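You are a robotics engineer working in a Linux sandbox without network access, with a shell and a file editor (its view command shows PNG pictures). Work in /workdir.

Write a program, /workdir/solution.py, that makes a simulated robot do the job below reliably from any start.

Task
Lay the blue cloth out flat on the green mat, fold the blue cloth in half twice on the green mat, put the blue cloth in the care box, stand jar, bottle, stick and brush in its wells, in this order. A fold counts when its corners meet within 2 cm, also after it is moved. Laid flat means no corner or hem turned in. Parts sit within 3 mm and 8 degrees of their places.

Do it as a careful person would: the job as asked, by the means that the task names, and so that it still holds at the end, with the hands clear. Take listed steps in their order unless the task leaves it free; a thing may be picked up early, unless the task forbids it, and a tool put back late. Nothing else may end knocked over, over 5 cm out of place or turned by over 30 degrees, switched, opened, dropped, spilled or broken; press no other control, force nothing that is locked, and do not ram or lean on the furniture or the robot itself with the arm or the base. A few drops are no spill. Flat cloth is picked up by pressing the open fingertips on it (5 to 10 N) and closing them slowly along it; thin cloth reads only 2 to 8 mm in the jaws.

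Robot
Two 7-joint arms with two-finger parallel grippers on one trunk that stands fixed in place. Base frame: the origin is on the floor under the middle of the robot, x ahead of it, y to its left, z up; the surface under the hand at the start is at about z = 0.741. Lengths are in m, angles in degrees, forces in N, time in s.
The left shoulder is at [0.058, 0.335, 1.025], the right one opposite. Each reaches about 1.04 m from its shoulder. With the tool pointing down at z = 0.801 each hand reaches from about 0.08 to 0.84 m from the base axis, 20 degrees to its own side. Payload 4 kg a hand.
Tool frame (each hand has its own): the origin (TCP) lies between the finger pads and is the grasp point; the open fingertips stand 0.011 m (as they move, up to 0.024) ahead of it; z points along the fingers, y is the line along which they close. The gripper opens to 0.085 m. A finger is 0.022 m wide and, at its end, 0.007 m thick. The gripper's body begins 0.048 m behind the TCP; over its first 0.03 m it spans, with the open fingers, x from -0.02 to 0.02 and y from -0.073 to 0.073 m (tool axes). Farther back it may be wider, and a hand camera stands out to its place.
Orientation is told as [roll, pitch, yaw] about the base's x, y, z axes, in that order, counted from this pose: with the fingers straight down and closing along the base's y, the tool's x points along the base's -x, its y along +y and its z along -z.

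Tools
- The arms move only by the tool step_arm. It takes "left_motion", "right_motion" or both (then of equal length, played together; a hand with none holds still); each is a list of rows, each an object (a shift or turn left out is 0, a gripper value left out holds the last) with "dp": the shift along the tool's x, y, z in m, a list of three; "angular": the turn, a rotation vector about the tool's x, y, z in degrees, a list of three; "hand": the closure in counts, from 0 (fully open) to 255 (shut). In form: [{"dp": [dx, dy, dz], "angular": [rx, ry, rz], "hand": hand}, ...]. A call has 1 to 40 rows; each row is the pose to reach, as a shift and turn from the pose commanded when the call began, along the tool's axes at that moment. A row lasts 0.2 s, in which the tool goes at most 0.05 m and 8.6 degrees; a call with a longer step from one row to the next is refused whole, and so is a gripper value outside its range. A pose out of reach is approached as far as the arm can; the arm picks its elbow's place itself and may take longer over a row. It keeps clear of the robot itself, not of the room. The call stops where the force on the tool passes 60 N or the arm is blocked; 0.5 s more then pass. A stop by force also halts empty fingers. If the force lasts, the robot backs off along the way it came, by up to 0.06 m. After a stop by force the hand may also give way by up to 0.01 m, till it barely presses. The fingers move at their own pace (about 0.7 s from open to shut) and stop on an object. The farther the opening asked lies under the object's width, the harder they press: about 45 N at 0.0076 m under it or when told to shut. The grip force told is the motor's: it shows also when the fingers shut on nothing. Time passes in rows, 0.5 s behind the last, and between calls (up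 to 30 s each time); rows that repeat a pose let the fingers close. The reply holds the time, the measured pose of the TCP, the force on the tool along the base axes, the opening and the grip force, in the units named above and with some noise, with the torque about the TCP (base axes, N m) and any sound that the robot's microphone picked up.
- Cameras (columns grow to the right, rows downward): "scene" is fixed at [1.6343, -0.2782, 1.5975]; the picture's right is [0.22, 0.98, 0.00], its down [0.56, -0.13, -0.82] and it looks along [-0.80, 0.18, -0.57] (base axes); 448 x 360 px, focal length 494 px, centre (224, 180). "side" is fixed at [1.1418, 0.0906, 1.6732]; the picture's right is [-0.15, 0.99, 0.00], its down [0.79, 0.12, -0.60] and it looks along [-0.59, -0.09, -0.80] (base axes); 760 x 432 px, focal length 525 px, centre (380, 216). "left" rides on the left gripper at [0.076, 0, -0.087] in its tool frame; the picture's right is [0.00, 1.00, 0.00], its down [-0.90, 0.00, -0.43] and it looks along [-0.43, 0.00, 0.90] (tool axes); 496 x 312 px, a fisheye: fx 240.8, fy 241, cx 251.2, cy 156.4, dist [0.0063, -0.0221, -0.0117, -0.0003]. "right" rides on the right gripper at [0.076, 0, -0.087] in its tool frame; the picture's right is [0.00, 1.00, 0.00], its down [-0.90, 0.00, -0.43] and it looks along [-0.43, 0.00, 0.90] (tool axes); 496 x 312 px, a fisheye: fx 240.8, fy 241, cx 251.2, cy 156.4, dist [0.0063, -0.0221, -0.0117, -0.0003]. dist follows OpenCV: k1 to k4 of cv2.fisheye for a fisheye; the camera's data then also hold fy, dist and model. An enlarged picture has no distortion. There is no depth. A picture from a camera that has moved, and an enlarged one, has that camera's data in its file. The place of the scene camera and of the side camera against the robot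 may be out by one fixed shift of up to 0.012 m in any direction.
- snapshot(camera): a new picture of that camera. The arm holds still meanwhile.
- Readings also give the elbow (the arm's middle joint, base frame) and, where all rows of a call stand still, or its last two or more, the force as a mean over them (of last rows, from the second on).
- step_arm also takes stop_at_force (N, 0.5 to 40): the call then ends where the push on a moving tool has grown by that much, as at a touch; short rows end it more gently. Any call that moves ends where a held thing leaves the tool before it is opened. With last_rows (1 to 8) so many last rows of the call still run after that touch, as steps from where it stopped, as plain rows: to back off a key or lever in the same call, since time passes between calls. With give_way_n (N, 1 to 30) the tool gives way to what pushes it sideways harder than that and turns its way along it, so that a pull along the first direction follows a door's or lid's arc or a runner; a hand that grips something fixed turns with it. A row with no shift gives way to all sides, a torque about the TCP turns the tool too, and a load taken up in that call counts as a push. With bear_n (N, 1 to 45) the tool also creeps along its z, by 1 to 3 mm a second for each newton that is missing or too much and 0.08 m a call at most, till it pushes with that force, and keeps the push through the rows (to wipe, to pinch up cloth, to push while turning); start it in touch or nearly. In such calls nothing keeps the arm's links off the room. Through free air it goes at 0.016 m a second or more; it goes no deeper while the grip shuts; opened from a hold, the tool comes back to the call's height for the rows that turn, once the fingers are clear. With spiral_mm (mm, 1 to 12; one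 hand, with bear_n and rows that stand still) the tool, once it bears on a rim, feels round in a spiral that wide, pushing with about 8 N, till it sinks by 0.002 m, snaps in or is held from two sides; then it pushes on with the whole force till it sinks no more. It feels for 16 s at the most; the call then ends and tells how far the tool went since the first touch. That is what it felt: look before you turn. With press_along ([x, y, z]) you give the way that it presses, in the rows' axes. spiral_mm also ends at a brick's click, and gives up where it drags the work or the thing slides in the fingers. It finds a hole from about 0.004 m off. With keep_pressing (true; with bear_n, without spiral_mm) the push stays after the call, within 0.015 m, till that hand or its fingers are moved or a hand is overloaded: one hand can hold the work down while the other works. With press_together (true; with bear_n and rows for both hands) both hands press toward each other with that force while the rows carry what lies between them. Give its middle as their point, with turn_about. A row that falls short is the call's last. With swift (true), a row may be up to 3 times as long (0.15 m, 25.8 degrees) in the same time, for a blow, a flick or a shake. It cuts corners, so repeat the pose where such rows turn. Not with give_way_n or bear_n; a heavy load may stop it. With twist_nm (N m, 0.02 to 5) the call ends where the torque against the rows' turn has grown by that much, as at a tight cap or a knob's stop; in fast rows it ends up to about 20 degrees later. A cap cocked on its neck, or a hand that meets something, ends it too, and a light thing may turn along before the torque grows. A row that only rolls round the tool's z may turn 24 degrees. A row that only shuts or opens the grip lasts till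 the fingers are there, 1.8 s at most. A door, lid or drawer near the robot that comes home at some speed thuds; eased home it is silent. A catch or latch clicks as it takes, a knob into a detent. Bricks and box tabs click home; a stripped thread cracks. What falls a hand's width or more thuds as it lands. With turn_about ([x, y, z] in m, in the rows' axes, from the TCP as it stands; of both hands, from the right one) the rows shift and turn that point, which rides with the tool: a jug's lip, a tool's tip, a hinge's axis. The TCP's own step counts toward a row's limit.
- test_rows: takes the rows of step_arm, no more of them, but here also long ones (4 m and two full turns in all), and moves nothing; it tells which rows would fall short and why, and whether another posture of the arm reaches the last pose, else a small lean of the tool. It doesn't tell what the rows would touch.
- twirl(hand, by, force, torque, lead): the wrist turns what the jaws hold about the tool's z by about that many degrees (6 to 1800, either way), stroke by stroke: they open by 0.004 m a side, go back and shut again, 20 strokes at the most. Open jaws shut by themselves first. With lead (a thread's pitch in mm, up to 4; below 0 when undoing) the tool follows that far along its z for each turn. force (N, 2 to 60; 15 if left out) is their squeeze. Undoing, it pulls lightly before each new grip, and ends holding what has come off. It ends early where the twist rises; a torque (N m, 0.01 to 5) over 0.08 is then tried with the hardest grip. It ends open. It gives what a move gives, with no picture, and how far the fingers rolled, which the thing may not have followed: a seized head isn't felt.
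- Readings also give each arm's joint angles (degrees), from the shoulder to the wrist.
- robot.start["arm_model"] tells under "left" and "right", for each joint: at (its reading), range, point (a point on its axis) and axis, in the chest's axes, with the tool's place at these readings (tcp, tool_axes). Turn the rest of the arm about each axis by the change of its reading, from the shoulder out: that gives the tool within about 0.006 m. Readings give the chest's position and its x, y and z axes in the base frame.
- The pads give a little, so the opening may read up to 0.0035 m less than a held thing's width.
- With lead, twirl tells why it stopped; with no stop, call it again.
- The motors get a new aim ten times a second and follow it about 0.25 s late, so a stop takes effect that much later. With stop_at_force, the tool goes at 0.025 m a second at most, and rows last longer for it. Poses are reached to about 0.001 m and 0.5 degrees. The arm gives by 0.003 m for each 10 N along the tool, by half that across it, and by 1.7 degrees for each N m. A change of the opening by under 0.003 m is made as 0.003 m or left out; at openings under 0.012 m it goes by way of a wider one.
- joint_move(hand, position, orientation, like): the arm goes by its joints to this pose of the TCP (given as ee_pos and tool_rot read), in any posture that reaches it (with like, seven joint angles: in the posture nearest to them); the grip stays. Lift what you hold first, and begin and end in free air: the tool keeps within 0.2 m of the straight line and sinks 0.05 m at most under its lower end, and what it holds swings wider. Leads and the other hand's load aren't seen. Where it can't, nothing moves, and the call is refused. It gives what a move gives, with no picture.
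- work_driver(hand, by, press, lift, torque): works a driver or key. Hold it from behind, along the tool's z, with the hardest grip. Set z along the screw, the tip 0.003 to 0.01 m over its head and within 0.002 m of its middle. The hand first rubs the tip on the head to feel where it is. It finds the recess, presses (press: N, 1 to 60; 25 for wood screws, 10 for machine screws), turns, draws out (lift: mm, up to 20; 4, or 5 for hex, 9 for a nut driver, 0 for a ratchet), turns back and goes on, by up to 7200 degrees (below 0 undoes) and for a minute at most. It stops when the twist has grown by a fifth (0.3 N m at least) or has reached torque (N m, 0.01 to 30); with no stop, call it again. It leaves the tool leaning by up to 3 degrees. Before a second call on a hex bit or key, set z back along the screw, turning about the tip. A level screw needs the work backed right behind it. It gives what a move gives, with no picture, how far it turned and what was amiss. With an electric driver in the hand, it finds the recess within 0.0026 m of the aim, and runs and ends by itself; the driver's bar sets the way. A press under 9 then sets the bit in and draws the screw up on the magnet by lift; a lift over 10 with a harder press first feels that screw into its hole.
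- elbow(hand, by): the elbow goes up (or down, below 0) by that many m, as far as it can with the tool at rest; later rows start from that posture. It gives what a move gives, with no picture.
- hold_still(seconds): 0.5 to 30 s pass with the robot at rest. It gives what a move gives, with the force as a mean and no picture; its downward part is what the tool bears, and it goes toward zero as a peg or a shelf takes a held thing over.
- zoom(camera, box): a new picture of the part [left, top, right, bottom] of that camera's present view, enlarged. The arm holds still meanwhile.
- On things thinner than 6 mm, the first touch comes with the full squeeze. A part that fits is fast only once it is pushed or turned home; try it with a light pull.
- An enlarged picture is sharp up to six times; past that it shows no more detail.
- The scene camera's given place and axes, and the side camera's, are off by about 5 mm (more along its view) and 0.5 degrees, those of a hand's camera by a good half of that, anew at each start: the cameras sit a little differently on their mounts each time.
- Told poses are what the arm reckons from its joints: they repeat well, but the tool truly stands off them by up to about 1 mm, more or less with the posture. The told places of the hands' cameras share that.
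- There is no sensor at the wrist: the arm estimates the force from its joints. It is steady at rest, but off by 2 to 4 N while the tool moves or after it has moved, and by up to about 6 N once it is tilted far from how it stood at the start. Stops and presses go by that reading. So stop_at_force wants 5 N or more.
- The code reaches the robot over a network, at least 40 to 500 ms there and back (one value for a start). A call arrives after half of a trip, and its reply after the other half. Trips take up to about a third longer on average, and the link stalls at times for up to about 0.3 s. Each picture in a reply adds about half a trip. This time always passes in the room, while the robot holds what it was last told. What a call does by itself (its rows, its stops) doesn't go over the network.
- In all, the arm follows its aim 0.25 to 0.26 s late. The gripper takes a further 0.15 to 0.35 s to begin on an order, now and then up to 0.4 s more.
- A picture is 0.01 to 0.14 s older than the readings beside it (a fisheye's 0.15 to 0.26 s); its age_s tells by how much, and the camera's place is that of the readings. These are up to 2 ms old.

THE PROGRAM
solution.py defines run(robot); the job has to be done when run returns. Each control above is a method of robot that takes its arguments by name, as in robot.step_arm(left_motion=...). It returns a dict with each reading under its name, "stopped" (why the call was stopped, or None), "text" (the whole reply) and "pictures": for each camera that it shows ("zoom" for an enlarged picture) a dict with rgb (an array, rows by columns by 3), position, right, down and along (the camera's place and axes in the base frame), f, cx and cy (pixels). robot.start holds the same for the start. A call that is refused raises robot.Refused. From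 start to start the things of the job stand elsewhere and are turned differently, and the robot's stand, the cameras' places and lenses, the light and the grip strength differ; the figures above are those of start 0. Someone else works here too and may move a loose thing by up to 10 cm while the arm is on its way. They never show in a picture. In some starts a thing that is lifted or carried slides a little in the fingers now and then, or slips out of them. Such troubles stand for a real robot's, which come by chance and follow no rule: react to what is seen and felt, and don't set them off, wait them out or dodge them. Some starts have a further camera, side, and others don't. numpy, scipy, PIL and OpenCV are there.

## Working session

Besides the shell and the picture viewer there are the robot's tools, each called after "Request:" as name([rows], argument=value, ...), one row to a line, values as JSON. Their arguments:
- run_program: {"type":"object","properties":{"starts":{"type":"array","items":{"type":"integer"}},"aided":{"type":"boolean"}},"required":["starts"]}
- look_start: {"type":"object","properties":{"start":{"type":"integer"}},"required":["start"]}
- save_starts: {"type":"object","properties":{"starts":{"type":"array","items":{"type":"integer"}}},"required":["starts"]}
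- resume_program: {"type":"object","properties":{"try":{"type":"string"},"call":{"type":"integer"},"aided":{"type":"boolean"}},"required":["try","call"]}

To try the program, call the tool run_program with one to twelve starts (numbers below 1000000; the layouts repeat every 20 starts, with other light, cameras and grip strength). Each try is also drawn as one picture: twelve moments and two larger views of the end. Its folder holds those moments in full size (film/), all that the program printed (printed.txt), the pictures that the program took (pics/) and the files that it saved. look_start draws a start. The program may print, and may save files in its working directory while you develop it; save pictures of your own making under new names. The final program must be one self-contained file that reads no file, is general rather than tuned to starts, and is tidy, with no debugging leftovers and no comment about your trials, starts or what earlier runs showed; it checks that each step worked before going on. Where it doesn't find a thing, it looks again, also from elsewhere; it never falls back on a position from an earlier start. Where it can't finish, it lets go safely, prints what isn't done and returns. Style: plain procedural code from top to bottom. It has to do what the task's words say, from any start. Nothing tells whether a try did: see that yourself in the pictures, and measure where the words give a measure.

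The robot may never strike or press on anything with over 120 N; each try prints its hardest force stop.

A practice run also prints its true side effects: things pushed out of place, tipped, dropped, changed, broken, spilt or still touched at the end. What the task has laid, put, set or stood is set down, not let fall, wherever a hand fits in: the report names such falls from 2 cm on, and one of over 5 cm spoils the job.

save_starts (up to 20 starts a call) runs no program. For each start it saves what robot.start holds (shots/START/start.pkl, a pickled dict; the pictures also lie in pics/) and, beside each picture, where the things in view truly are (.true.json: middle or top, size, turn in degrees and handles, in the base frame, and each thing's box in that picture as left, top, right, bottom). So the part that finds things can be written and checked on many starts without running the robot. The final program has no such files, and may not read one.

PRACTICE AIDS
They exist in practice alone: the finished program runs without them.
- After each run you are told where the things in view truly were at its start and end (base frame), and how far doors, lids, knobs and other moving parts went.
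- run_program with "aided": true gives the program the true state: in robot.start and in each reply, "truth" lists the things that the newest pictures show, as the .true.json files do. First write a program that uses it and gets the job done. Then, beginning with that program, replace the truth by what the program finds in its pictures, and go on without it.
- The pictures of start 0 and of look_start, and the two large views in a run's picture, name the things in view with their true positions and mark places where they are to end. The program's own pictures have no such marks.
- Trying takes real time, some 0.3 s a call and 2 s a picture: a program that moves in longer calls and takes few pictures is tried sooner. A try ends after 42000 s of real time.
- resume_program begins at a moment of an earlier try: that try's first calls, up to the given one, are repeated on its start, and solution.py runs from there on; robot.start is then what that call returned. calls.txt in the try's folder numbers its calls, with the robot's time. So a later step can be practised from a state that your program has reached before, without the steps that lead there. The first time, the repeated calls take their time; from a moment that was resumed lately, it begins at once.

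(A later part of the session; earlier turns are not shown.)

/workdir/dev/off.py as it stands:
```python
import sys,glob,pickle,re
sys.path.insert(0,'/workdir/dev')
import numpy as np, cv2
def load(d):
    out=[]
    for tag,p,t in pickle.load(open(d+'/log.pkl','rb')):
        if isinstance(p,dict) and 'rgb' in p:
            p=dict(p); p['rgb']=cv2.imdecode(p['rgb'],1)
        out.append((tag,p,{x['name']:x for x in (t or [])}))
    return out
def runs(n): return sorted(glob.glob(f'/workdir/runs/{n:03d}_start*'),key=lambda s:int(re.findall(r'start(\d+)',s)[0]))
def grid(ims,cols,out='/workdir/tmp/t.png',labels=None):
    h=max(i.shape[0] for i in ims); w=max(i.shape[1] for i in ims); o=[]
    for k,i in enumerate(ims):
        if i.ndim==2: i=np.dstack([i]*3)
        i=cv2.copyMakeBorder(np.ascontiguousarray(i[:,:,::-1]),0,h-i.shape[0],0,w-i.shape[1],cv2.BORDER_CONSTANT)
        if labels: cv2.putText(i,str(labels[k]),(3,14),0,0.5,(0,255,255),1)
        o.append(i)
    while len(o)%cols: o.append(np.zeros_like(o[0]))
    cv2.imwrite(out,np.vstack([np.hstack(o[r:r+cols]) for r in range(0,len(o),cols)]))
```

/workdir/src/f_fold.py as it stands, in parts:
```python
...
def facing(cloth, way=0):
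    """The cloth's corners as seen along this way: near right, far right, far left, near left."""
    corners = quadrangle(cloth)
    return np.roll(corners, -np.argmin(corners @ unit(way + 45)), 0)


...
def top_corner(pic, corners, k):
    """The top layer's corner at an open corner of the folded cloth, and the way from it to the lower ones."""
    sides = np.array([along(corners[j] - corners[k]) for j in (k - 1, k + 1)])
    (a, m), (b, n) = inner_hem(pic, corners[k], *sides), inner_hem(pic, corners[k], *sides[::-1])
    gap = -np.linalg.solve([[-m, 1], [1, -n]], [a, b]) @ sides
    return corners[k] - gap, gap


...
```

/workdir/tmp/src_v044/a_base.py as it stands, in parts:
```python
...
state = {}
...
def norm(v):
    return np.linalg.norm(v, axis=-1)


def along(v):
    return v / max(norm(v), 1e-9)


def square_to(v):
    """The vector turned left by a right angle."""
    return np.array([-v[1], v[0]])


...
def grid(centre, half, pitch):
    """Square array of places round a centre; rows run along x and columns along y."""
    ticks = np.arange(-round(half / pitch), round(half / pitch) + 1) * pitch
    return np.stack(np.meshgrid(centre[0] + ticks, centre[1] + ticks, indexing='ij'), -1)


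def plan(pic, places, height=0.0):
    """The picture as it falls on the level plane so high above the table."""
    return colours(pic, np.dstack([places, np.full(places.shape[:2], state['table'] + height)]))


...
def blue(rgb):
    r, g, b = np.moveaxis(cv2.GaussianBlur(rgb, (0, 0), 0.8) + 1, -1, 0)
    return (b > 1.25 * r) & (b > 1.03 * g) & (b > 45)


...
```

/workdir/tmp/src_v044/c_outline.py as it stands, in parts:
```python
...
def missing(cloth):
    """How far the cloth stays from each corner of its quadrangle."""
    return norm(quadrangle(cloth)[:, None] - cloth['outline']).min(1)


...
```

```bash
cd /workdir; cat src/h_box.py; ls runs 2>/dev/null | tail -3; ls
```

```text
# ---------------------------------------------------------------- the box

def look_round(hint, attempt):
    """Picture of a part of the table, and its middle: first the one round the hint, then others, then all askew."""
    patches = [state['mat'] + [ahead, aside] for ahead in (-0.06, 0.2) for aside in (-0.33, 0, 0.33)]
    patch = sorted(patches, key=lambda place: norm(place - hint))[attempt % len(patches)]
    hand, other = HANDS if patch[1] > state['mat'][1] - 0.1 else HANDS[::-1]
    heading = bearing(hand, patch) + SIGN[hand] * 50 * (attempt // len(patches))
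    travel({hand: look_pose(hand, above(patch), 0.42, heading), other: rest_pose(other)}, {hand: FULL}, settle=1)
    return close_up(hand, above(patch), 0.27), patch


def note_wells(pic, centre, half):
    """Take down where the picture shows the wells, if it shows their whole row."""
    wells = {name: find_well(pic, name, centre, half) for name in WELLS}
    if any(place is None for place in wells.values()):
        return False
    gaps = np.diff(list(wells.values()), axis=0)
    if np.abs(norm(gaps) - 0.05).max() > 0.015 or norm(gaps.sum(0)) < 0.99 * norm(gaps).sum():
        return False
    state['wells'] = wells
    return True


def compartment():
    """The middle of the cloth's compartment, and the direction in which it lies from the wells."""
    first, last = state['wells']['jar'], state['wells']['brush']
    row = along(first - last)
    return (first + last) / 2 + 0.006 * row - 0.14 * square_to(row), -square_to(row)


def ground(place):
    """Height of what a thing would rest on at this place: the table, the wells' block or the stowed cloth."""
    middle, out = compartment()
    ahead, aside = (place - middle) @ out, (place - middle) @ square_to(out)
    if abs(aside) > 0.107 or not -0.18 < ahead < 0.107:
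        return 0.0
    return WELL_TOP if ahead < -0.103 else BOX_FLOOR + 0.008


def refine_mount(views):
    """Correct the right camera's mount and the table's height till the wells of all these views coincide."""
    seen = []
    for pic in views:
        for k, (name, place) in enumerate(state['wells'].items()):
            place = find_well(pic, name, place, 0.03)
            if place is not None:
                place = centred(pic, place, WELLS[name], WELL_TOP)
                seen.append((pic, k, WELLS[name], rim_rays(pic, place, WELLS[name], WELL_TOP)))
    if len(seen) < 9:
        return False
    spread = np.r_[[0.002] * 3, [0.004] * 3, 0.002, 0.0003]

    def misfit(x):
        parts = [x[:8] / spread]
        for pic, k, radius, rays in seen:
            rays = Rotation.from_rotvec(pic['axes'] @ x[3:6]).apply(rays)
            points = fall_on(pic['position'] + pic['axes'] @ x[:3], rays, state['table'] + WELL_TOP + x[6])
            parts.append(0.4 * np.arcsinh((norm(points - x[8 + 2 * k:10 + 2 * k]) - radius - x[7]) / 0.0002))
        return np.concatenate(parts)

    x = least_squares(misfit, np.r_[np.zeros(8), np.ravel(list(state['wells'].values()))], x_scale=0.001).x
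    peek('say', 'refined', len(seen), x[:8], float(np.median(np.abs(misfit(x)))), x[8:] - np.tile(state['mat'], 4))
    state['mount'][RIGHT] = state['mount'][RIGHT] + x[:6]
    state['table'] += x[6]
    state['wells'] = dict(zip(WELLS, x[8:].reshape(-1, 2)))
    return True


def survey_box():
    """Find the box and look at its wells from three sides."""
    for attempt in range(12):
        if note_wells(*look_round(state['mat'] - [0, 0.3], attempt), 0.25):
            middle, views = state['wells']['bottle'], []
            for heading in (90, 10, -70):
                travel({RIGHT: reaching(RIGHT, above(middle, 0.085), heading)}, grip={RIGHT: FULL}, settle=2, height=0.085)
                views.append(close_up(RIGHT, above(middle, WELL_TOP), 0.3))
            if any(note_wells(pic, middle, 0.2) for pic in views) and refine_mount(views):
                return
    raise Trouble('the box was not found')


def check_box():
    """Look whether the wells are still where they were, and survey the box anew if not."""
    known = state['wells']
    if note_wells(*look_round(known['bottle'], 0), 0.25) and all(
            norm(state['wells'][name] - known[name]) < 0.008 for name in WELLS):
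        state['wells'] = known
    else:
        survey_box()
046_start95
046_start96
046_start98
__pycache__
dev
pics
runs
shots
solution.py
src
start0
tmp
```

```bash
cd /workdir; cat tmp/w19.py; python3 tmp/w19.py 044 045 046 | cut -c1-220
```

```text
import sys,re,ast,glob,numpy as np
P=lambda l,h:np.array(ast.literal_eval(re.search(h+r'(\[.*?\])',l).group(1)))*1000
Wd=lambda l,h:float(re.search(h+r'\[.*?\] (\S+)',l).group(1))*1000
C=lambda l:np.array(ast.literal_eval(re.search(r'(\[\[.*\]\])\s*$',l).group(1)))*1000
rows=[]
for n in sys.argv[1:]:
  for d in sorted(glob.glob(f'/workdir/runs/{int(n):03d}_start*')):
    L=open(d+'/steps.txt').read().splitlines(); N=open(d+'/notes.txt').read().splitlines()
    ks=[k for k,l in enumerate(N) if ' followed ' in l]
    if not ks: continue
    k=ks[0]; e=next((j for j in range(k,len(N)) if 'FOLDS' in N[j]),None)
    if e is None: continue
    ev=[]
    for l in N[k:e]:
        p=l.replace('[','').replace(']','').replace(',','').split()
        if p[1]=='followed': ev.append(f'f{float(p[2])*1000:.0f}')
        if p[1]=='under': ev.append(f'u({float(p[2]):.0f},{p[4] if p[4]=="True" else round(float(p[4])*1000)},{float(p[5])*1000:.1f})')
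        if p[1]=='pinch': ev.append('REPINCH')
        if p[1]=='double': ev.append(f'L{float(p[2])*1000:.1f}')
    res=max(ast.literal_eval(re.search(r'\(\S+, (\[.*?\])\)',N[e]).group(1)))
    t0=float(N[k].split()[0]); i=max(j for j,l in enumerate(L) if float(l.split()[1])<t0 and 'land/' in l.split()[3] or float(l.split()[1])<t0 and 'take_hems/land' in l)
    i0=max(j for j,l in enumerate(L) if float(l.split()[1])<t0 and 'look_at_cloth' in l); c=C(L[i0])[:,:2]
    g=next(j for j,l in enumerate(L) if float(l.split()[1])>t0 and 'knead' in l.split()[3]); 
    pairs=sorted(range(4),key=lambda q:c[q,1]); hem=c.mean(0); u=(c[pairs[2:]].mean(0)-c[pairs[:2]].mean(0)); u/=np.linalg.norm(u)
    top=(c[1]+c[2]-c[0]-c[3])/2; 
    rows.append((res,f"{d[-11:]} res {res:3d} top-bottom x{top[0]:3.0f} y{top[1]:4.0f} R y{(P(L[g-1],'R')[:2]-hem)@u:4.0f} L y{(P(L[g-1],'L')[:2]-hem)@u:4.0f} "+' '.join(ev)))
for r in sorted(rows): print(r[1])
046_start82 res   6 top-bottom x  0 y  -5 R y   1 L y   1 f2 u(-20,-22,4.1) L3.2
046_start98 res   8 top-bottom x  2 y  -2 R y  -2 L y  -1 f3 u(-20,True,4.4) L2.5
045_start64 res   9 top-bottom x  0 y  -6 R y  -0 L y   1 f4 u(-20,True,4.0) L2.7
046_start86 res   9 top-bottom x -0 y  -7 R y   2 L y   1 f2 u(-19,True,3.7) L3.1
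044_start54 res  10 top-bottom x  0 y  -3 R y  -1 L y  -1 f2 u(-20,True,3.5) L3.2
044_start56 res  10 top-bottom x  0 y  -2 R y   2 L y   0 f4 u(-20,-21,4.5) L2.6
045_start71 res  10 top-bottom x  0 y  -5 R y  -2 L y  -2 f10 f-1 u(-20,True,3.7) L2.8
046_start95 res  10 top-bottom x -1 y  -4 R y   1 L y   1 f0 u(-19,True,4.4) L4.4
044_start52 res  11 top-bottom x  2 y  -6 R y   1 L y   0 f5 u(-20,True,2.7) L2.7
045_start65 res  11 top-bottom x -1 y  -8 R y   1 L y  -1 f4 u(-20,True,2.5) L3.1
045_start67 res  11 top-bottom x -2 y  -3 R y  -0 L y  -1 f2 u(-20,True,4.3) L2.0
46_start102 res  11 top-bottom x -1 y  -8 R y   1 L y  -0 f2 u(-19,True,3.5) L2.7
044_start43 res  13 top-bottom x -4 y  -8 R y   0 L y  -2 f5 u(-20,True,2.8) L3.2
044_start47 res  13 top-bottom x -6 y  -2 R y  -1 L y  -1 f2 u(-20,True,4.5) L2.4
044_start49 res  13 top-bottom x -2 y  -8 R y  -1 L y   0 f1 u(-20,True,4.7) L3.2
045_start60 res  13 top-bottom x  0 y  -8 R y  -3 L y  -2 f5 u(-20,True,1.5) L2.4
045_start63 res  13 top-bottom x  0 y  -9 R y  -1 L y   0 f3 u(-20,True,3.9) L3.1
046_start96 res  13 top-bottom x  0 y  -0 R y   1 L y  -0 f3 u(-20,-21,3.1) L3.1
045_start69 res  15 top-bottom x -1 y  -8 R y  -1 L y   1 f2 u(-20,True,4.0) L3.2
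045_start68 res  16 top-bottom x -4 y -10 R y  -1 L y  -1 f1 u(-20,True,1.6) L2.0
044_start53 res  17 top-bottom x -1 y  -4 R y   0 L y  -1 f2 u(-20,True,3.8) L1.9
046_start94 res  18 top-bottom x -2 y  -8 R y  -1 L y   2 f3 u(-19,-17,4.4) L1.9
046_start90 res  23 top-bottom x -2 y  -8 R y  -0 L y  -1 f3 u(-14,-13,2.3) f-5 u(-12,-15,2.0) f-2 u(-11,True,2.0) L2.0
046_start92 res  27 top-bottom x -8 y -12 R y   5 L y   7 f3 u(-20,True,2.0) L2.8
046_start81 res  33 top-bottom x  4 y  -8 R y  -3 L y  -4 f5 u(-20,True,3.6) REPINCH L2.1
046_start84 res  33 top-bottom x-20 y   7 R y  -2 L y   1 f2 u(-20,True,1.7) L2.0
046_start89 res  33 top-bottom x  2 y  -8 R y   0 L y   0 f2 u(-20,-11,1.2) f0 u(-19,-11,2.5) f-2 u(-20,True,1.5) L3.1
044_start50 res  37 top-bottom x -2 y -10 R y  -1 L y  -0 f6 f0 u(-14,True,2.1) L2.1
045_start62 res  37 top-bottom x  5 y -14 R y   2 L y  -1 f8 f1 u(-20,True,2.0) L4.4
044_start44 res  47 top-bottom x  8 y -12 R y   1 L y  -1 f9 f1 u(-20,True,2.0) L2.0
045_start78 res  47 top-bottom x  8 y -16 R y   0 L y  -0 f14 f-1 u(-19,True,1.7) L2.0
044_start46 res  63 top-bottom x  4 y -19 R y   7 L y   5 f5 u(-20,1,1.6) f-1 u(-20,True,2.0) REPINCH REPINCH L2.4
045_start61 res  73 top-bottom x 14 y -14 R y  -1 L y  -1 f20 f-1 u(-20,-16,1.7) L1.7
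```

```bash
cd /workdir; cat > tmp/w22.py <<'E'
import sys,re,ast,glob,numpy as np
P=lambda l,h:np.array(ast.literal_eval(re.search(h+r'(\[.*?\])',l).group(1)))*1000
C=lambda l:np.array(ast.literal_eval(re.search(r'(\[\[.*\]\])\s*$',l).group(1)))*1000
rows=[]
for n in sys.argv[1:]:
  for d in sorted(glob.glob(f'/workdir/runs/{int(n):03d}_start*')):
    L=[l for l in open(d+'/steps.txt').read().splitlines() if l.rstrip().endswith(']]')]
    i=next((j for j,l in enumerate(L) if 'fold_once' in l.split()[3]),None)
    if i is None: continue
    i0=max(j for j in range(i) if 'look_at_cloth' in L[j]); c=C(L[i0])[:,:2]
    D=lambda c,a,b:np.linalg.norm(c[a]-c[b])
    j=next((j for j in range(i,len(L)) if 'look_at_cloth' in L[j]),None)
    if j is None: continue
    e=C(L[j])[:,:2]; top=(e[1]+e[2]-e[0]-e[3])/2
    # shear in flat state: offset of far hem against near hem along the hems
    u=(c[0]-c[3]+c[1]-c[2]); u/=np.linalg.norm(u); sh=(c[1]+c[2]-c[0]-c[3])/2@u
    seq=[]
    for k in range(i,j):
        w=L[k].split()[3]
        if 'swing' in w or 'lay/' in w or 'fold_once/carry' in w:
            q=C(L[k]); uu=P(L[k],'L')[:2]-P(L[k],'R')[:2]; uu/=np.linalg.norm(uu); seq.append(int((q[1]+q[2]-q[0]-q[3])[:2]/2@uu))
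    N=open(d+'/notes.txt').read(); t=float(L[i].split()[1]); pre=[l for l in N.splitlines() if float(l.split()[0])<t]
    rows.append((top[1],f"{d[-11:]} y {top[1]:4.0f} x {top[0]:3.0f} flat shear {sh:4.0f} hang {seq} sides {[int(D(c,a,(a+1)%4)) for a in range(4)]} diag {int(D(c,0,2))} {int(D(c,1,3))} passes {sum(' hem ' in l for l in pre)} hauls {sum('haul' in l for l in pre)} strokes {sum('stretch' in l for l in pre)}"))
for r in sorted(rows): print(r[1])
E
python3 tmp/w22.py 044 045 046
```

```text
045_start61 y  -21 x  12 flat shear  -28 hang [-22, -21, -20] sides [284, 297, 311, 311] diag 444 405 passes 1 hauls 2 strokes 3
044_start46 y  -19 x   4 flat shear   -5 hang [-4, -7, -19] sides [302, 311, 312, 313] diag 441 434 passes 1 hauls 1 strokes 4
044_start58 y  -18 x   6 flat shear   -9 hang [-22, -18, -18] sides [304, 295, 305, 318] diag 438 425 passes 3 hauls 1 strokes 12
045_start78 y  -16 x   8 flat shear   -9 hang [-17, -18, -16] sides [300, 310, 302, 312] diag 439 426 passes 1 hauls 1 strokes 3
045_start62 y  -14 x   5 flat shear  -14 hang [-17, -18, -15] sides [302, 309, 311, 312] diag 446 426 passes 1 hauls 1 strokes 3
046_start92 y  -12 x  -8 flat shear  -12 hang [-14, -19, -11] sides [304, 302, 311, 313] diag 443 426 passes 1 hauls 1 strokes 2
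044_start44 y  -12 x   8 flat shear   -7 hang [-12, -12, -11] sides [313, 308, 309, 315] diag 444 435 passes 1 hauls 1 strokes 3
044_start50 y  -10 x  -2 flat shear   -5 hang [-12, -12, -11] sides [297, 310, 298, 306] diag 432 425 passes 2 hauls 1 strokes 4
045_start68 y  -10 x  -4 flat shear  -10 hang [-10, -11, -10] sides [309, 304, 309, 312] diag 443 429 passes 1 hauls 1 strokes 3
045_start63 y   -9 x   0 flat shear  -10 hang [-9, -9, -9] sides [302, 307, 309, 312] diag 441 427 passes 1 hauls 1 strokes 3
044_start43 y   -8 x  -4 flat shear  -10 hang [-9, -9, -8] sides [311, 300, 305, 312] diag 441 427 passes 1 hauls 1 strokes 4
045_start60 y   -8 x   0 flat shear   -6 hang [-8, -8, -8] sides [302, 305, 307, 301] diag 434 425 passes 2 hauls 2 strokes 6
046_start94 y   -8 x  -2 flat shear   -9 hang [-9, -9, -8] sides [307, 306, 305, 309] diag 440 427 passes 1 hauls 1 strokes 2
045_start65 y   -8 x  -1 flat shear  -11 hang [-9, -9, -7] sides [305, 309, 307, 311] diag 443 427 passes 1 hauls 1 strokes 3
044_start49 y   -8 x  -2 flat shear   -9 hang [-7, -7, -7] sides [311, 300, 310, 313] diag 442 430 passes 1 hauls 1 strokes 3
045_start69 y   -8 x  -1 flat shear  -14 hang [-8, -9, -7] sides [311, 300, 314, 314] diag 447 428 passes 1 hauls 1 strokes 3
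046_start81 y   -8 x   4 flat shear  -12 hang [-14, -13, -7] sides [313, 304, 294, 305] diag 438 421 passes 1 hauls 2 strokes 2
046_start89 y   -8 x   2 flat shear  -14 hang [-8, -8, -7] sides [312, 303, 310, 314] diag 447 428 passes 1 hauls 1 strokes 3
046_start90 y   -8 x  -2 flat shear  -10 hang [-9, -9, -7] sides [308, 311, 299, 308] diag 440 426 passes 2 hauls 1 strokes 6
46_start102 y   -8 x  -1 flat shear  -14 hang [-8, -9, -7] sides [301, 308, 315, 313] diag 447 427 passes 1 hauls 1 strokes 3
046_start86 y   -7 x  -0 flat shear   -7 hang [-7, -7, -6] sides [311, 313, 315, 302] diag 444 434 passes 2 hauls 1 strokes 6
045_start64 y   -6 x   0 flat shear  -13 hang [-8, -8, -6] sides [311, 302, 310, 314] diag 446 428 passes 1 hauls 1 strokes 3
044_start52 y   -6 x   2 flat shear   -5 hang [-6, -7, -6] sides [299, 307, 310, 309] diag 437 429 passes 2 hauls 1 strokes 5
045_start71 y   -5 x   0 flat shear   -7 hang [-8, -8, -5] sides [308, 305, 307, 306] diag 438 428 passes 1 hauls 1 strokes 3
046_start82 y   -5 x   0 flat shear   -7 hang [-6, -7, -4] sides [311, 303, 311, 312] diag 442 432 passes 1 hauls 1 strokes 3
044_start53 y   -4 x  -1 flat shear   -6 hang [-7, -7, -4] sides [307, 306, 314, 311] diag 441 433 passes 1 hauls 1 strokes 3
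046_start95 y   -4 x  -1 flat shear   -7 hang [-7, -7, -4] sides [308, 307, 309, 314] diag 442 432 passes 1 hauls 1 strokes 3
044_start54 y   -3 x   0 flat shear   -3 hang [-6, -6, -2] sides [301, 310, 310, 311] diag 437 433 passes 1 hauls 1 strokes 2
045_start67 y   -3 x  -2 flat shear   -1 hang [-4, -4, -2] sides [308, 306, 316, 315] diag 441 439 passes 1 hauls 1 strokes 3
046_start98 y   -2 x   2 flat shear   -4 hang [-5, -4, -2] sides [311, 297, 311, 312] diag 438 432 passes 1 hauls 1 strokes 3
044_start47 y   -2 x  -6 flat shear    2 hang [-2, -3, -1] sides [308, 307, 305, 315] diag 435 438 passes 1 hauls 1 strokes 2
044_start56 y   -2 x   0 flat shear   -2 hang [-2, -3, -1] sides [303, 315, 308, 311] diag 438 436 passes 2 hauls 1 strokes 6
046_start96 y   -0 x   0 flat shear   -1 hang [-1, -1, 0] sides [304, 307, 307, 313] diag 435 434 passes 1 hauls 1 strokes 2
046_start84 y    7 x -20 flat shear   -7 hang [7, 6, 7] sides [298, 307, 307, 314] diag 438 428 passes 1 hauls 1 strokes 2
```

```bash
cd /workdir; cat tmp/w20.py; cat tmp/w21.py; cat dev/srcmod.py; cat tmp/w12.py
```

```text
# outline features of every doubled and quartered cloth against the truth
import sys,re,ast,glob,pickle; sys.path.insert(0,'/workdir/dev')
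from srcmod import *
out=[]
for n in sys.argv[1:]:
  for d in sorted(glob.glob(f'/workdir/runs/{int(n):03d}_start*')):
    L=off.load(d); S=open(d+'/steps.txt').read().splitlines()
    for name,times in(('fold_once/slip_off',1),('fold_twice/slip_off',2)):
        ts=[float(l.split()[1]) for l in S if name in l or (times==1 and 'fold_once/slip' in l)]
        seen=set()
        for t in ts:
            x=next((x for x in L if 'look_at_cloth' in x[0] and x[1].get('model')!='fisheye' and x[1]['cam'] in HANDS and x[1]['time']>t),None)
            if x is None or x[1]['time'] in seen or 'blue cloth' not in x[2]: continue
            seen.add(x[1]['time']); p=fixed(x[1]); C=np.array(x[2]['blue cloth']['own_corners'])
            c=cloth_in(p,np.array(x[2]['blue cloth']['centre'][:2]))
            if c: out.append((d[-11:],times,C,c,state['table']))
pickle.dump(out,open('/workdir/tmp/folds.pkl','wb')); print(len(out))
import sys,pickle; sys.path.insert(0,'/workdir/dev')
from srcmod import *
rows=[]; mm=lambda v:' '.join(f'{x*1000:4.0f}' for x in np.ravel(v))
for name,times,C,c,tb in pickle.load(open('/workdir/tmp/folds.pkl','rb')):
    if times!=int(sys.argv[1]): continue
    state['table']=tb; D=np.sort(norm(C[:,None]-C[None])[np.triu_indices(4,1)]); err=D[1] if times==1 else D[-1]
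    q=facing(c,45*(times-1)); sides=norm(q-np.roll(q,1,0))
    tops=[norm(top_corner(c['pic'],q,k)[1]) for k in ((1,2) if times==1 else (1,))]
    rows.append((err,f"{name} {err*1000:3.0f} | {mm(sides)} |{mm(np.roll(missing(c),-np.argmin(quadrangle(c)@unit(45*times))))} | top {mm(tops)} | area {c['area']*1e4:.0f}"))
for r in sorted(rows): print(r[1])
# exec all src files into the caller's namespace
import glob,sys
sys.path.insert(0,'/workdir/dev')
def peek(*a): pass
for _f in sorted(glob.glob('/workdir/src/*.py')): exec(compile(open(_f).read(),_f,'exec'))
import off,pickle
def start(k): return pickle.load(open(f'/workdir/shots/{k%20}/start.pkl','rb'))
def shot_truth(k):
    import json
    return {t['name']:t for t in json.load(open(f'/workdir/shots/{k%20}/pics/000_scene.true.json'))['things']}
def fixed(p):
    state.update(p['state'])
    if 'balance' in p['state'] and 'mount' in p: p=dict(p,rgb=(p['rgb']*p['state']['balance'][p['cam']]).astype(np.float32))
    return without_fingers(corrected(p,p['mount']),p['tcp'],p['width']) if 'mount' in p else p
# RUN:START:i,j,k ... plan views (nth look_at_cloth) with true corners and the next hem grip
import sys,re; sys.path.insert(0,'/workdir/dev')
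from srcmod import *
ims=[];lab=[]; W=int(sys.argv[1]); cols=int(sys.argv[2]); half=0.22
for a in sys.argv[3:]:
    n,s,idx=a.split(':'); d=f'/workdir/runs/{int(n):03d}_start{s}'
    L=[x for x in off.load(d) if 'look_at_cloth' in x[0] and x[1].get('model')!='fisheye' and x[1]['cam'] in HANDS]
    N=[l for l in open(d+'/notes.txt') if ' hem ' in l]
    for i in map(int,idx.split(',')):
        tag,p,T=L[i]; p=fixed(p); c=np.array(T['blue cloth']['centre'][:2]) if 'blue cloth' in T else state['cloth']
        im=np.clip(plan(p,grid(c,half,2*half/W)),0,255); g=im.mean(-1); h=(g-cv2.GaussianBlur(g,(0,0),6))*blue(im); im=np.clip(im+2*h[...,None],0,255).astype(np.uint8).copy()
        U=lambda P:(int((P[1]-c[1]+half)/(2*half/W)),int((P[0]-c[0]+half)/(2*half/W)))
        for k,P in enumerate(T.get('blue cloth',{}).get('own_corners',[])): cv2.putText(im,str(k),U(P),0,0.45,(255,0,0),1); cv2.circle(im,U(P),2,(255,0,0),-1)
        for l in N:
            if 0<=float(l.split()[0])-p['time']<0.8:
                for m in re.findall(r'\[(.*?)\]',l)[:2]: cv2.circle(im,U(eval(m)),5,(255,255,0),2)
        ims.append(im); lab.append(f"{s}/{i} t{p['time']:.0f}")
off.grid(ims,cols,labels=lab)
```

```bash
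cd /workdir
python3 tmp/w20.py 044 045 046; cat > tmp/w23.py <<'E'
import sys,pickle; sys.path.insert(0,'/workdir/dev')
from srcmod import *
rows=[]
for name,times,C,c,tb in pickle.load(open('/workdir/tmp/folds.pkl','rb')):
    if times!=1: continue
    state['table']=tb; top=(C[1]+C[2]-C[0]-C[3])/2
    rows.append((top[1],name,C,c,tb))
rows.sort(key=lambda r:r[0]); ims=[];lab=[]
for y,name,C,c,tb in rows[3:-1:3][:12]:
    state['table']=tb; q=facing(c)
    for k in (1,2):
        ctr=q[k]+0.025*np.sign(c['middle']-q[k]); im=np.clip(plan(c['pic'],grid(ctr,0.045,0.0005)),0,255); g=im.mean(-1); h=(g-cv2.GaussianBlur(g,(0,0),8))*blue(im); im=np.clip(im+3*h[...,None],0,255).astype(np.uint8).copy()
        for j,P in enumerate(C): cv2.circle(im,(int((P[1]-ctr[1]+0.045)/0.0005),int((P[0]-ctr[0]+0.045)/0.0005)),2,(255,0,0) if j in(1,2) else (255,255,0),-1)
        ims.append(im); lab.append(f"{name[-3:]} y{y*1000:.0f}")
off.grid(ims,6,labels=lab); print(c['pic']['rgb'].shape)
E
python3 tmp/w23.py
```

```text
67
(496, 496, 3)
```

View /workdir/tmp/t.png

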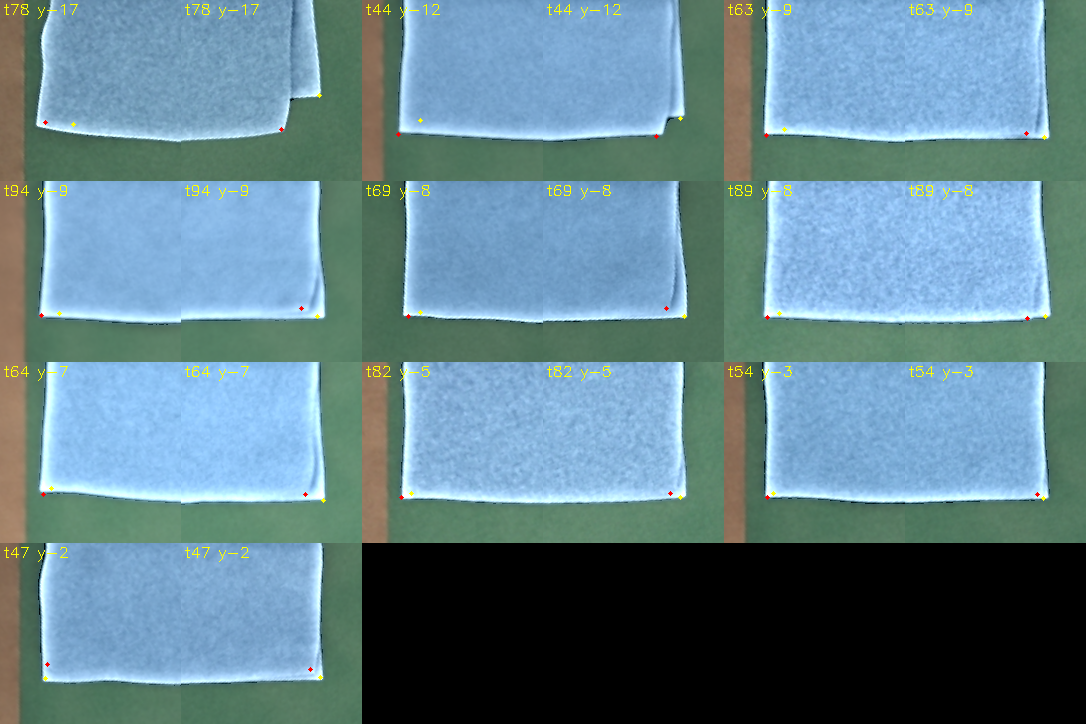

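```bash
cd /workdir; cat > tmp/w24.py <<'E'
import sys,pickle; sys.path.insert(0,'/workdir/dev')
from srcmod import *
rows=[]
for name,times,C,c,tb in pickle.load(open('/workdir/tmp/folds.pkl','rb')):
    if times!=1: continue
    state['table']=tb; q=facing(c); u=along(q[2]-q[1]); v=-square_to(u); top=(C[1]+C[2]-C[0]-C[3])[:2]/2
    o=c['outline']; x=(o-q[1])@v; ext=np.ptp(o[x>-0.02]@u); mid=np.ptp(o[(x<-0.06)&(x>-0.11)]@u)
    D=np.sort(norm(C[:,None]-C[None])[np.triu_indices(4,1)])
    rows.append((top@u,top@v,norm(q[2]-q[1]),norm(q[3]-q[0]),ext,mid,norm(q[1]-q[0]),norm(q[2]-q[3]),max(norm(top_corner(c['pic'],q,k)[1]) for k in (1,2)),missing(c).max(),D[1],name))
rows.sort()
print('aside ahead far near ext mid right left top missing err')
for r in rows: print(' '.join(f'{1000*x:4.0f}' for x in r[:-1]),r[-1])
E
python3 tmp/w24.py
```

```text
aside ahead far near ext mid right left top missing err
 -21   12  340  318  320  332  161  157   17   25   31 045_start61
 -19    3  324  313  323  320  160  152   27   15   33 044_start46
 -18    8  337  311  320  329  160  158   14   23   28 044_start58
 -16    8  333  318  319  326  161  155   14   21   25 045_start78
 -15    5  328  320  329  326  160  158   10   14   19 045_start62
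 -12   -8  323  318  323  323  160  150   40    4   26 046_start92
 -12    8  325  320  328  323  162  156    0   12   15 044_start44
 -11   -4  325  317  326  320  160  157    0    9   14 045_start68
 -10   -2  323  316  321  320  159  155    0   10   15 044_start50
  -9    1  324  320  326  323  161  157    0    5   10 045_start63
  -9   -1  324  316  326  321  160  159    0    4    9 046_start94
  -9   -3  324  319  325  321  159  157    0    7   13 044_start43
  -8    0  325  318  324  323  159  156    0    9   10 045_start60
  -8   -1  324  314  325  320  161  157    0    8    8 045_start65
  -8   -1  323  315  324  319  160  158    0    7    8 046_start90
  -8   -1  322  316  324  321  160  157    0    4   10 044_start49
  -8   -1  324  315  326  321  161  155    0    4   10 045_start69
  -8   -1  323  317  324  321  160  156    0    4    9 46_start102
  -7    2  324  317  326  321  161  157    0    4    9 046_start89
  -7    4  324  314  327  319  150  161    0    4   12 046_start81
  -7   -0  321  318  322  321  161  157    0    5    8 046_start86
  -6   -0  323  316  324  321  161  155    0    7   10 045_start64
  -6    2  324  317  321  322  160  157    0    8    9 044_start52
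  -5    0  321  317  322  321  160  157    0    4    5 046_start82
  -5   -0  322  319  323  324  162  157    0    6    5 045_start71
  -5   -1  320  319  321  321  159  158    0    5    6 044_start53
  -4   -1  321  315  322  319  160  157    0    5    7 046_start95
  -3   -2  321  315  321  321  159  157    0    5    5 045_start67
  -3   -0  320  317  321  320  159  157    0    5    4 044_start54
  -2    2  319  317  324  319  160  158    0    3    4 046_start98
  -2   -5  320  316  320  318  159  158    0    4    7 044_start47
  -1    0  319  322  320  321  159  158    0    5    2 044_start56
  -0   -0  321  315  320  319  161  157    0    6    3 046_start96
   6  -20  321  318  320  321  156  167   34    4   38 046_start84
```

```bash
cd /workdir; for d in runs/045_* runs/046_*; do echo -n "${d: -8} "; grep -B4 -m1 FLAT $d/notes.txt | grep ' cloth ' | tail -1 | cut -c1-140; done
```

```text
_start60 297.4 cloth (0.96, [302, 435, 301, 305, 426, 308]) sides [307, 313, 313, 318] gaps [8, 3, 7, 8] slack 14
_start61 185.8 cloth (0.98, [285, 445, 311, 297, 405, 311]) sides [311, 306, 315, 318] gaps [3, 10, 2, 8] slack 17
_start62 135.4 cloth (0.96, [302, 446, 312, 309, 426, 311]) sides [312, 308, 317, 314] gaps [3, 4, 3, 4] slack 12
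_start63 144.7 cloth (0.97, [302, 442, 312, 307, 428, 309]) sides [308, 318, 314, 312] gaps [4, 3, 6, 4] slack 11
_start64 139.6 cloth (0.96, [311, 446, 314, 302, 429, 310]) sides [311, 316, 315, 308] gaps [5, 4, 2, 4] slack 15
_start65 144.8 cloth (0.98, [305, 443, 311, 309, 428, 307]) sides [313, 310, 315, 314] gaps [5, 7, 1, 5] slack 10
_start66 145.2 cloth (0.96, [313, 436, 314, 302, 435, 302]) sides [311, 317, 316, 306] gaps [3, 8, 2, 4] slack 14
_start67 165.8 cloth (0.98, [308, 441, 315, 306, 439, 316]) sides [311, 317, 314, 309] gaps [4, 2, 2, 1] slack 9
_start68 147.9 cloth (0.98, [310, 444, 312, 304, 429, 309]) sides [314, 316, 319, 308] gaps [6, 3, 6, 6] slack 15
_start69 150.6 cloth (0.97, [311, 448, 314, 300, 429, 314]) sides [308, 308, 318, 319] gaps [4, 4, 3, 3] slack 14
_start71 144.0 cloth (0.97, [308, 438, 306, 305, 429, 307]) sides [316, 310, 311, 311] gaps [5, 8, 2, 1] slack 13
_start78 141.4 cloth (0.97, [300, 439, 312, 310, 426, 302]) sides [311, 308, 315, 313] gaps [6, 8, 2, 5] slack 13
start102 148.8 cloth (0.98, [301, 448, 313, 309, 427, 315]) sides [311, 306, 317, 319] gaps [5, 4, 2, 6] slack 14
_start81 176.0 cloth (0.96, [313, 439, 305, 305, 422, 294]) sides [309, 317, 309, 308] gaps [4, 7, 3, 9] slack 15
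_start82 131.7 cloth (0.98, [312, 443, 312, 303, 433, 311]) sides [316, 318, 313, 310] gaps [6, 3, 6, 2] slack 15
_start84 144.9 cloth (0.96, [299, 439, 314, 307, 429, 307]) sides [304, 316, 318, 309] gaps [6, 3, 2, 9] slack 16
_start86 196.6 cloth (0.98, [311, 444, 302, 313, 434, 316]) sides [314, 310, 309, 321] gaps [8, 0, 3, 3] slack 11
_start89 135.9 cloth (0.98, [312, 448, 314, 303, 429, 310]) sides [311, 313, 316, 316] gaps [4, 5, 2, 2] slack 15
_start90 223.0 cloth (0.97, [308, 441, 308, 311, 426, 299]) sides [317, 311, 310, 307] gaps [6, 7, 4, 5] slack 14
_start92 130.1 cloth (0.95, [304, 443, 313, 302, 426, 311]) sides [313, 302, 313, 314] gaps [5, 3, 2, 2] slack 15
_start94 128.8 cloth (0.96, [307, 441, 309, 306, 427, 305]) sides [310, 315, 304, 316] gaps [7, 2, 5, 1] slack 14
_start95 148.2 cloth (0.97, [308, 443, 314, 307, 433, 309]) sides [310, 312, 315, 313] gaps [4, 6, 2, 3] slack 12
_start96 138.0 cloth (0.98, [304, 436, 313, 307, 435, 307]) sides [315, 315, 312, 313] gaps [2, 10, 2, 3] slack 9
_start98 142.2 cloth (0.95, [311, 438, 312, 297, 432, 311]) sides [303, 317, 310, 309] gaps [5, 2, 6, 3] slack 14
```

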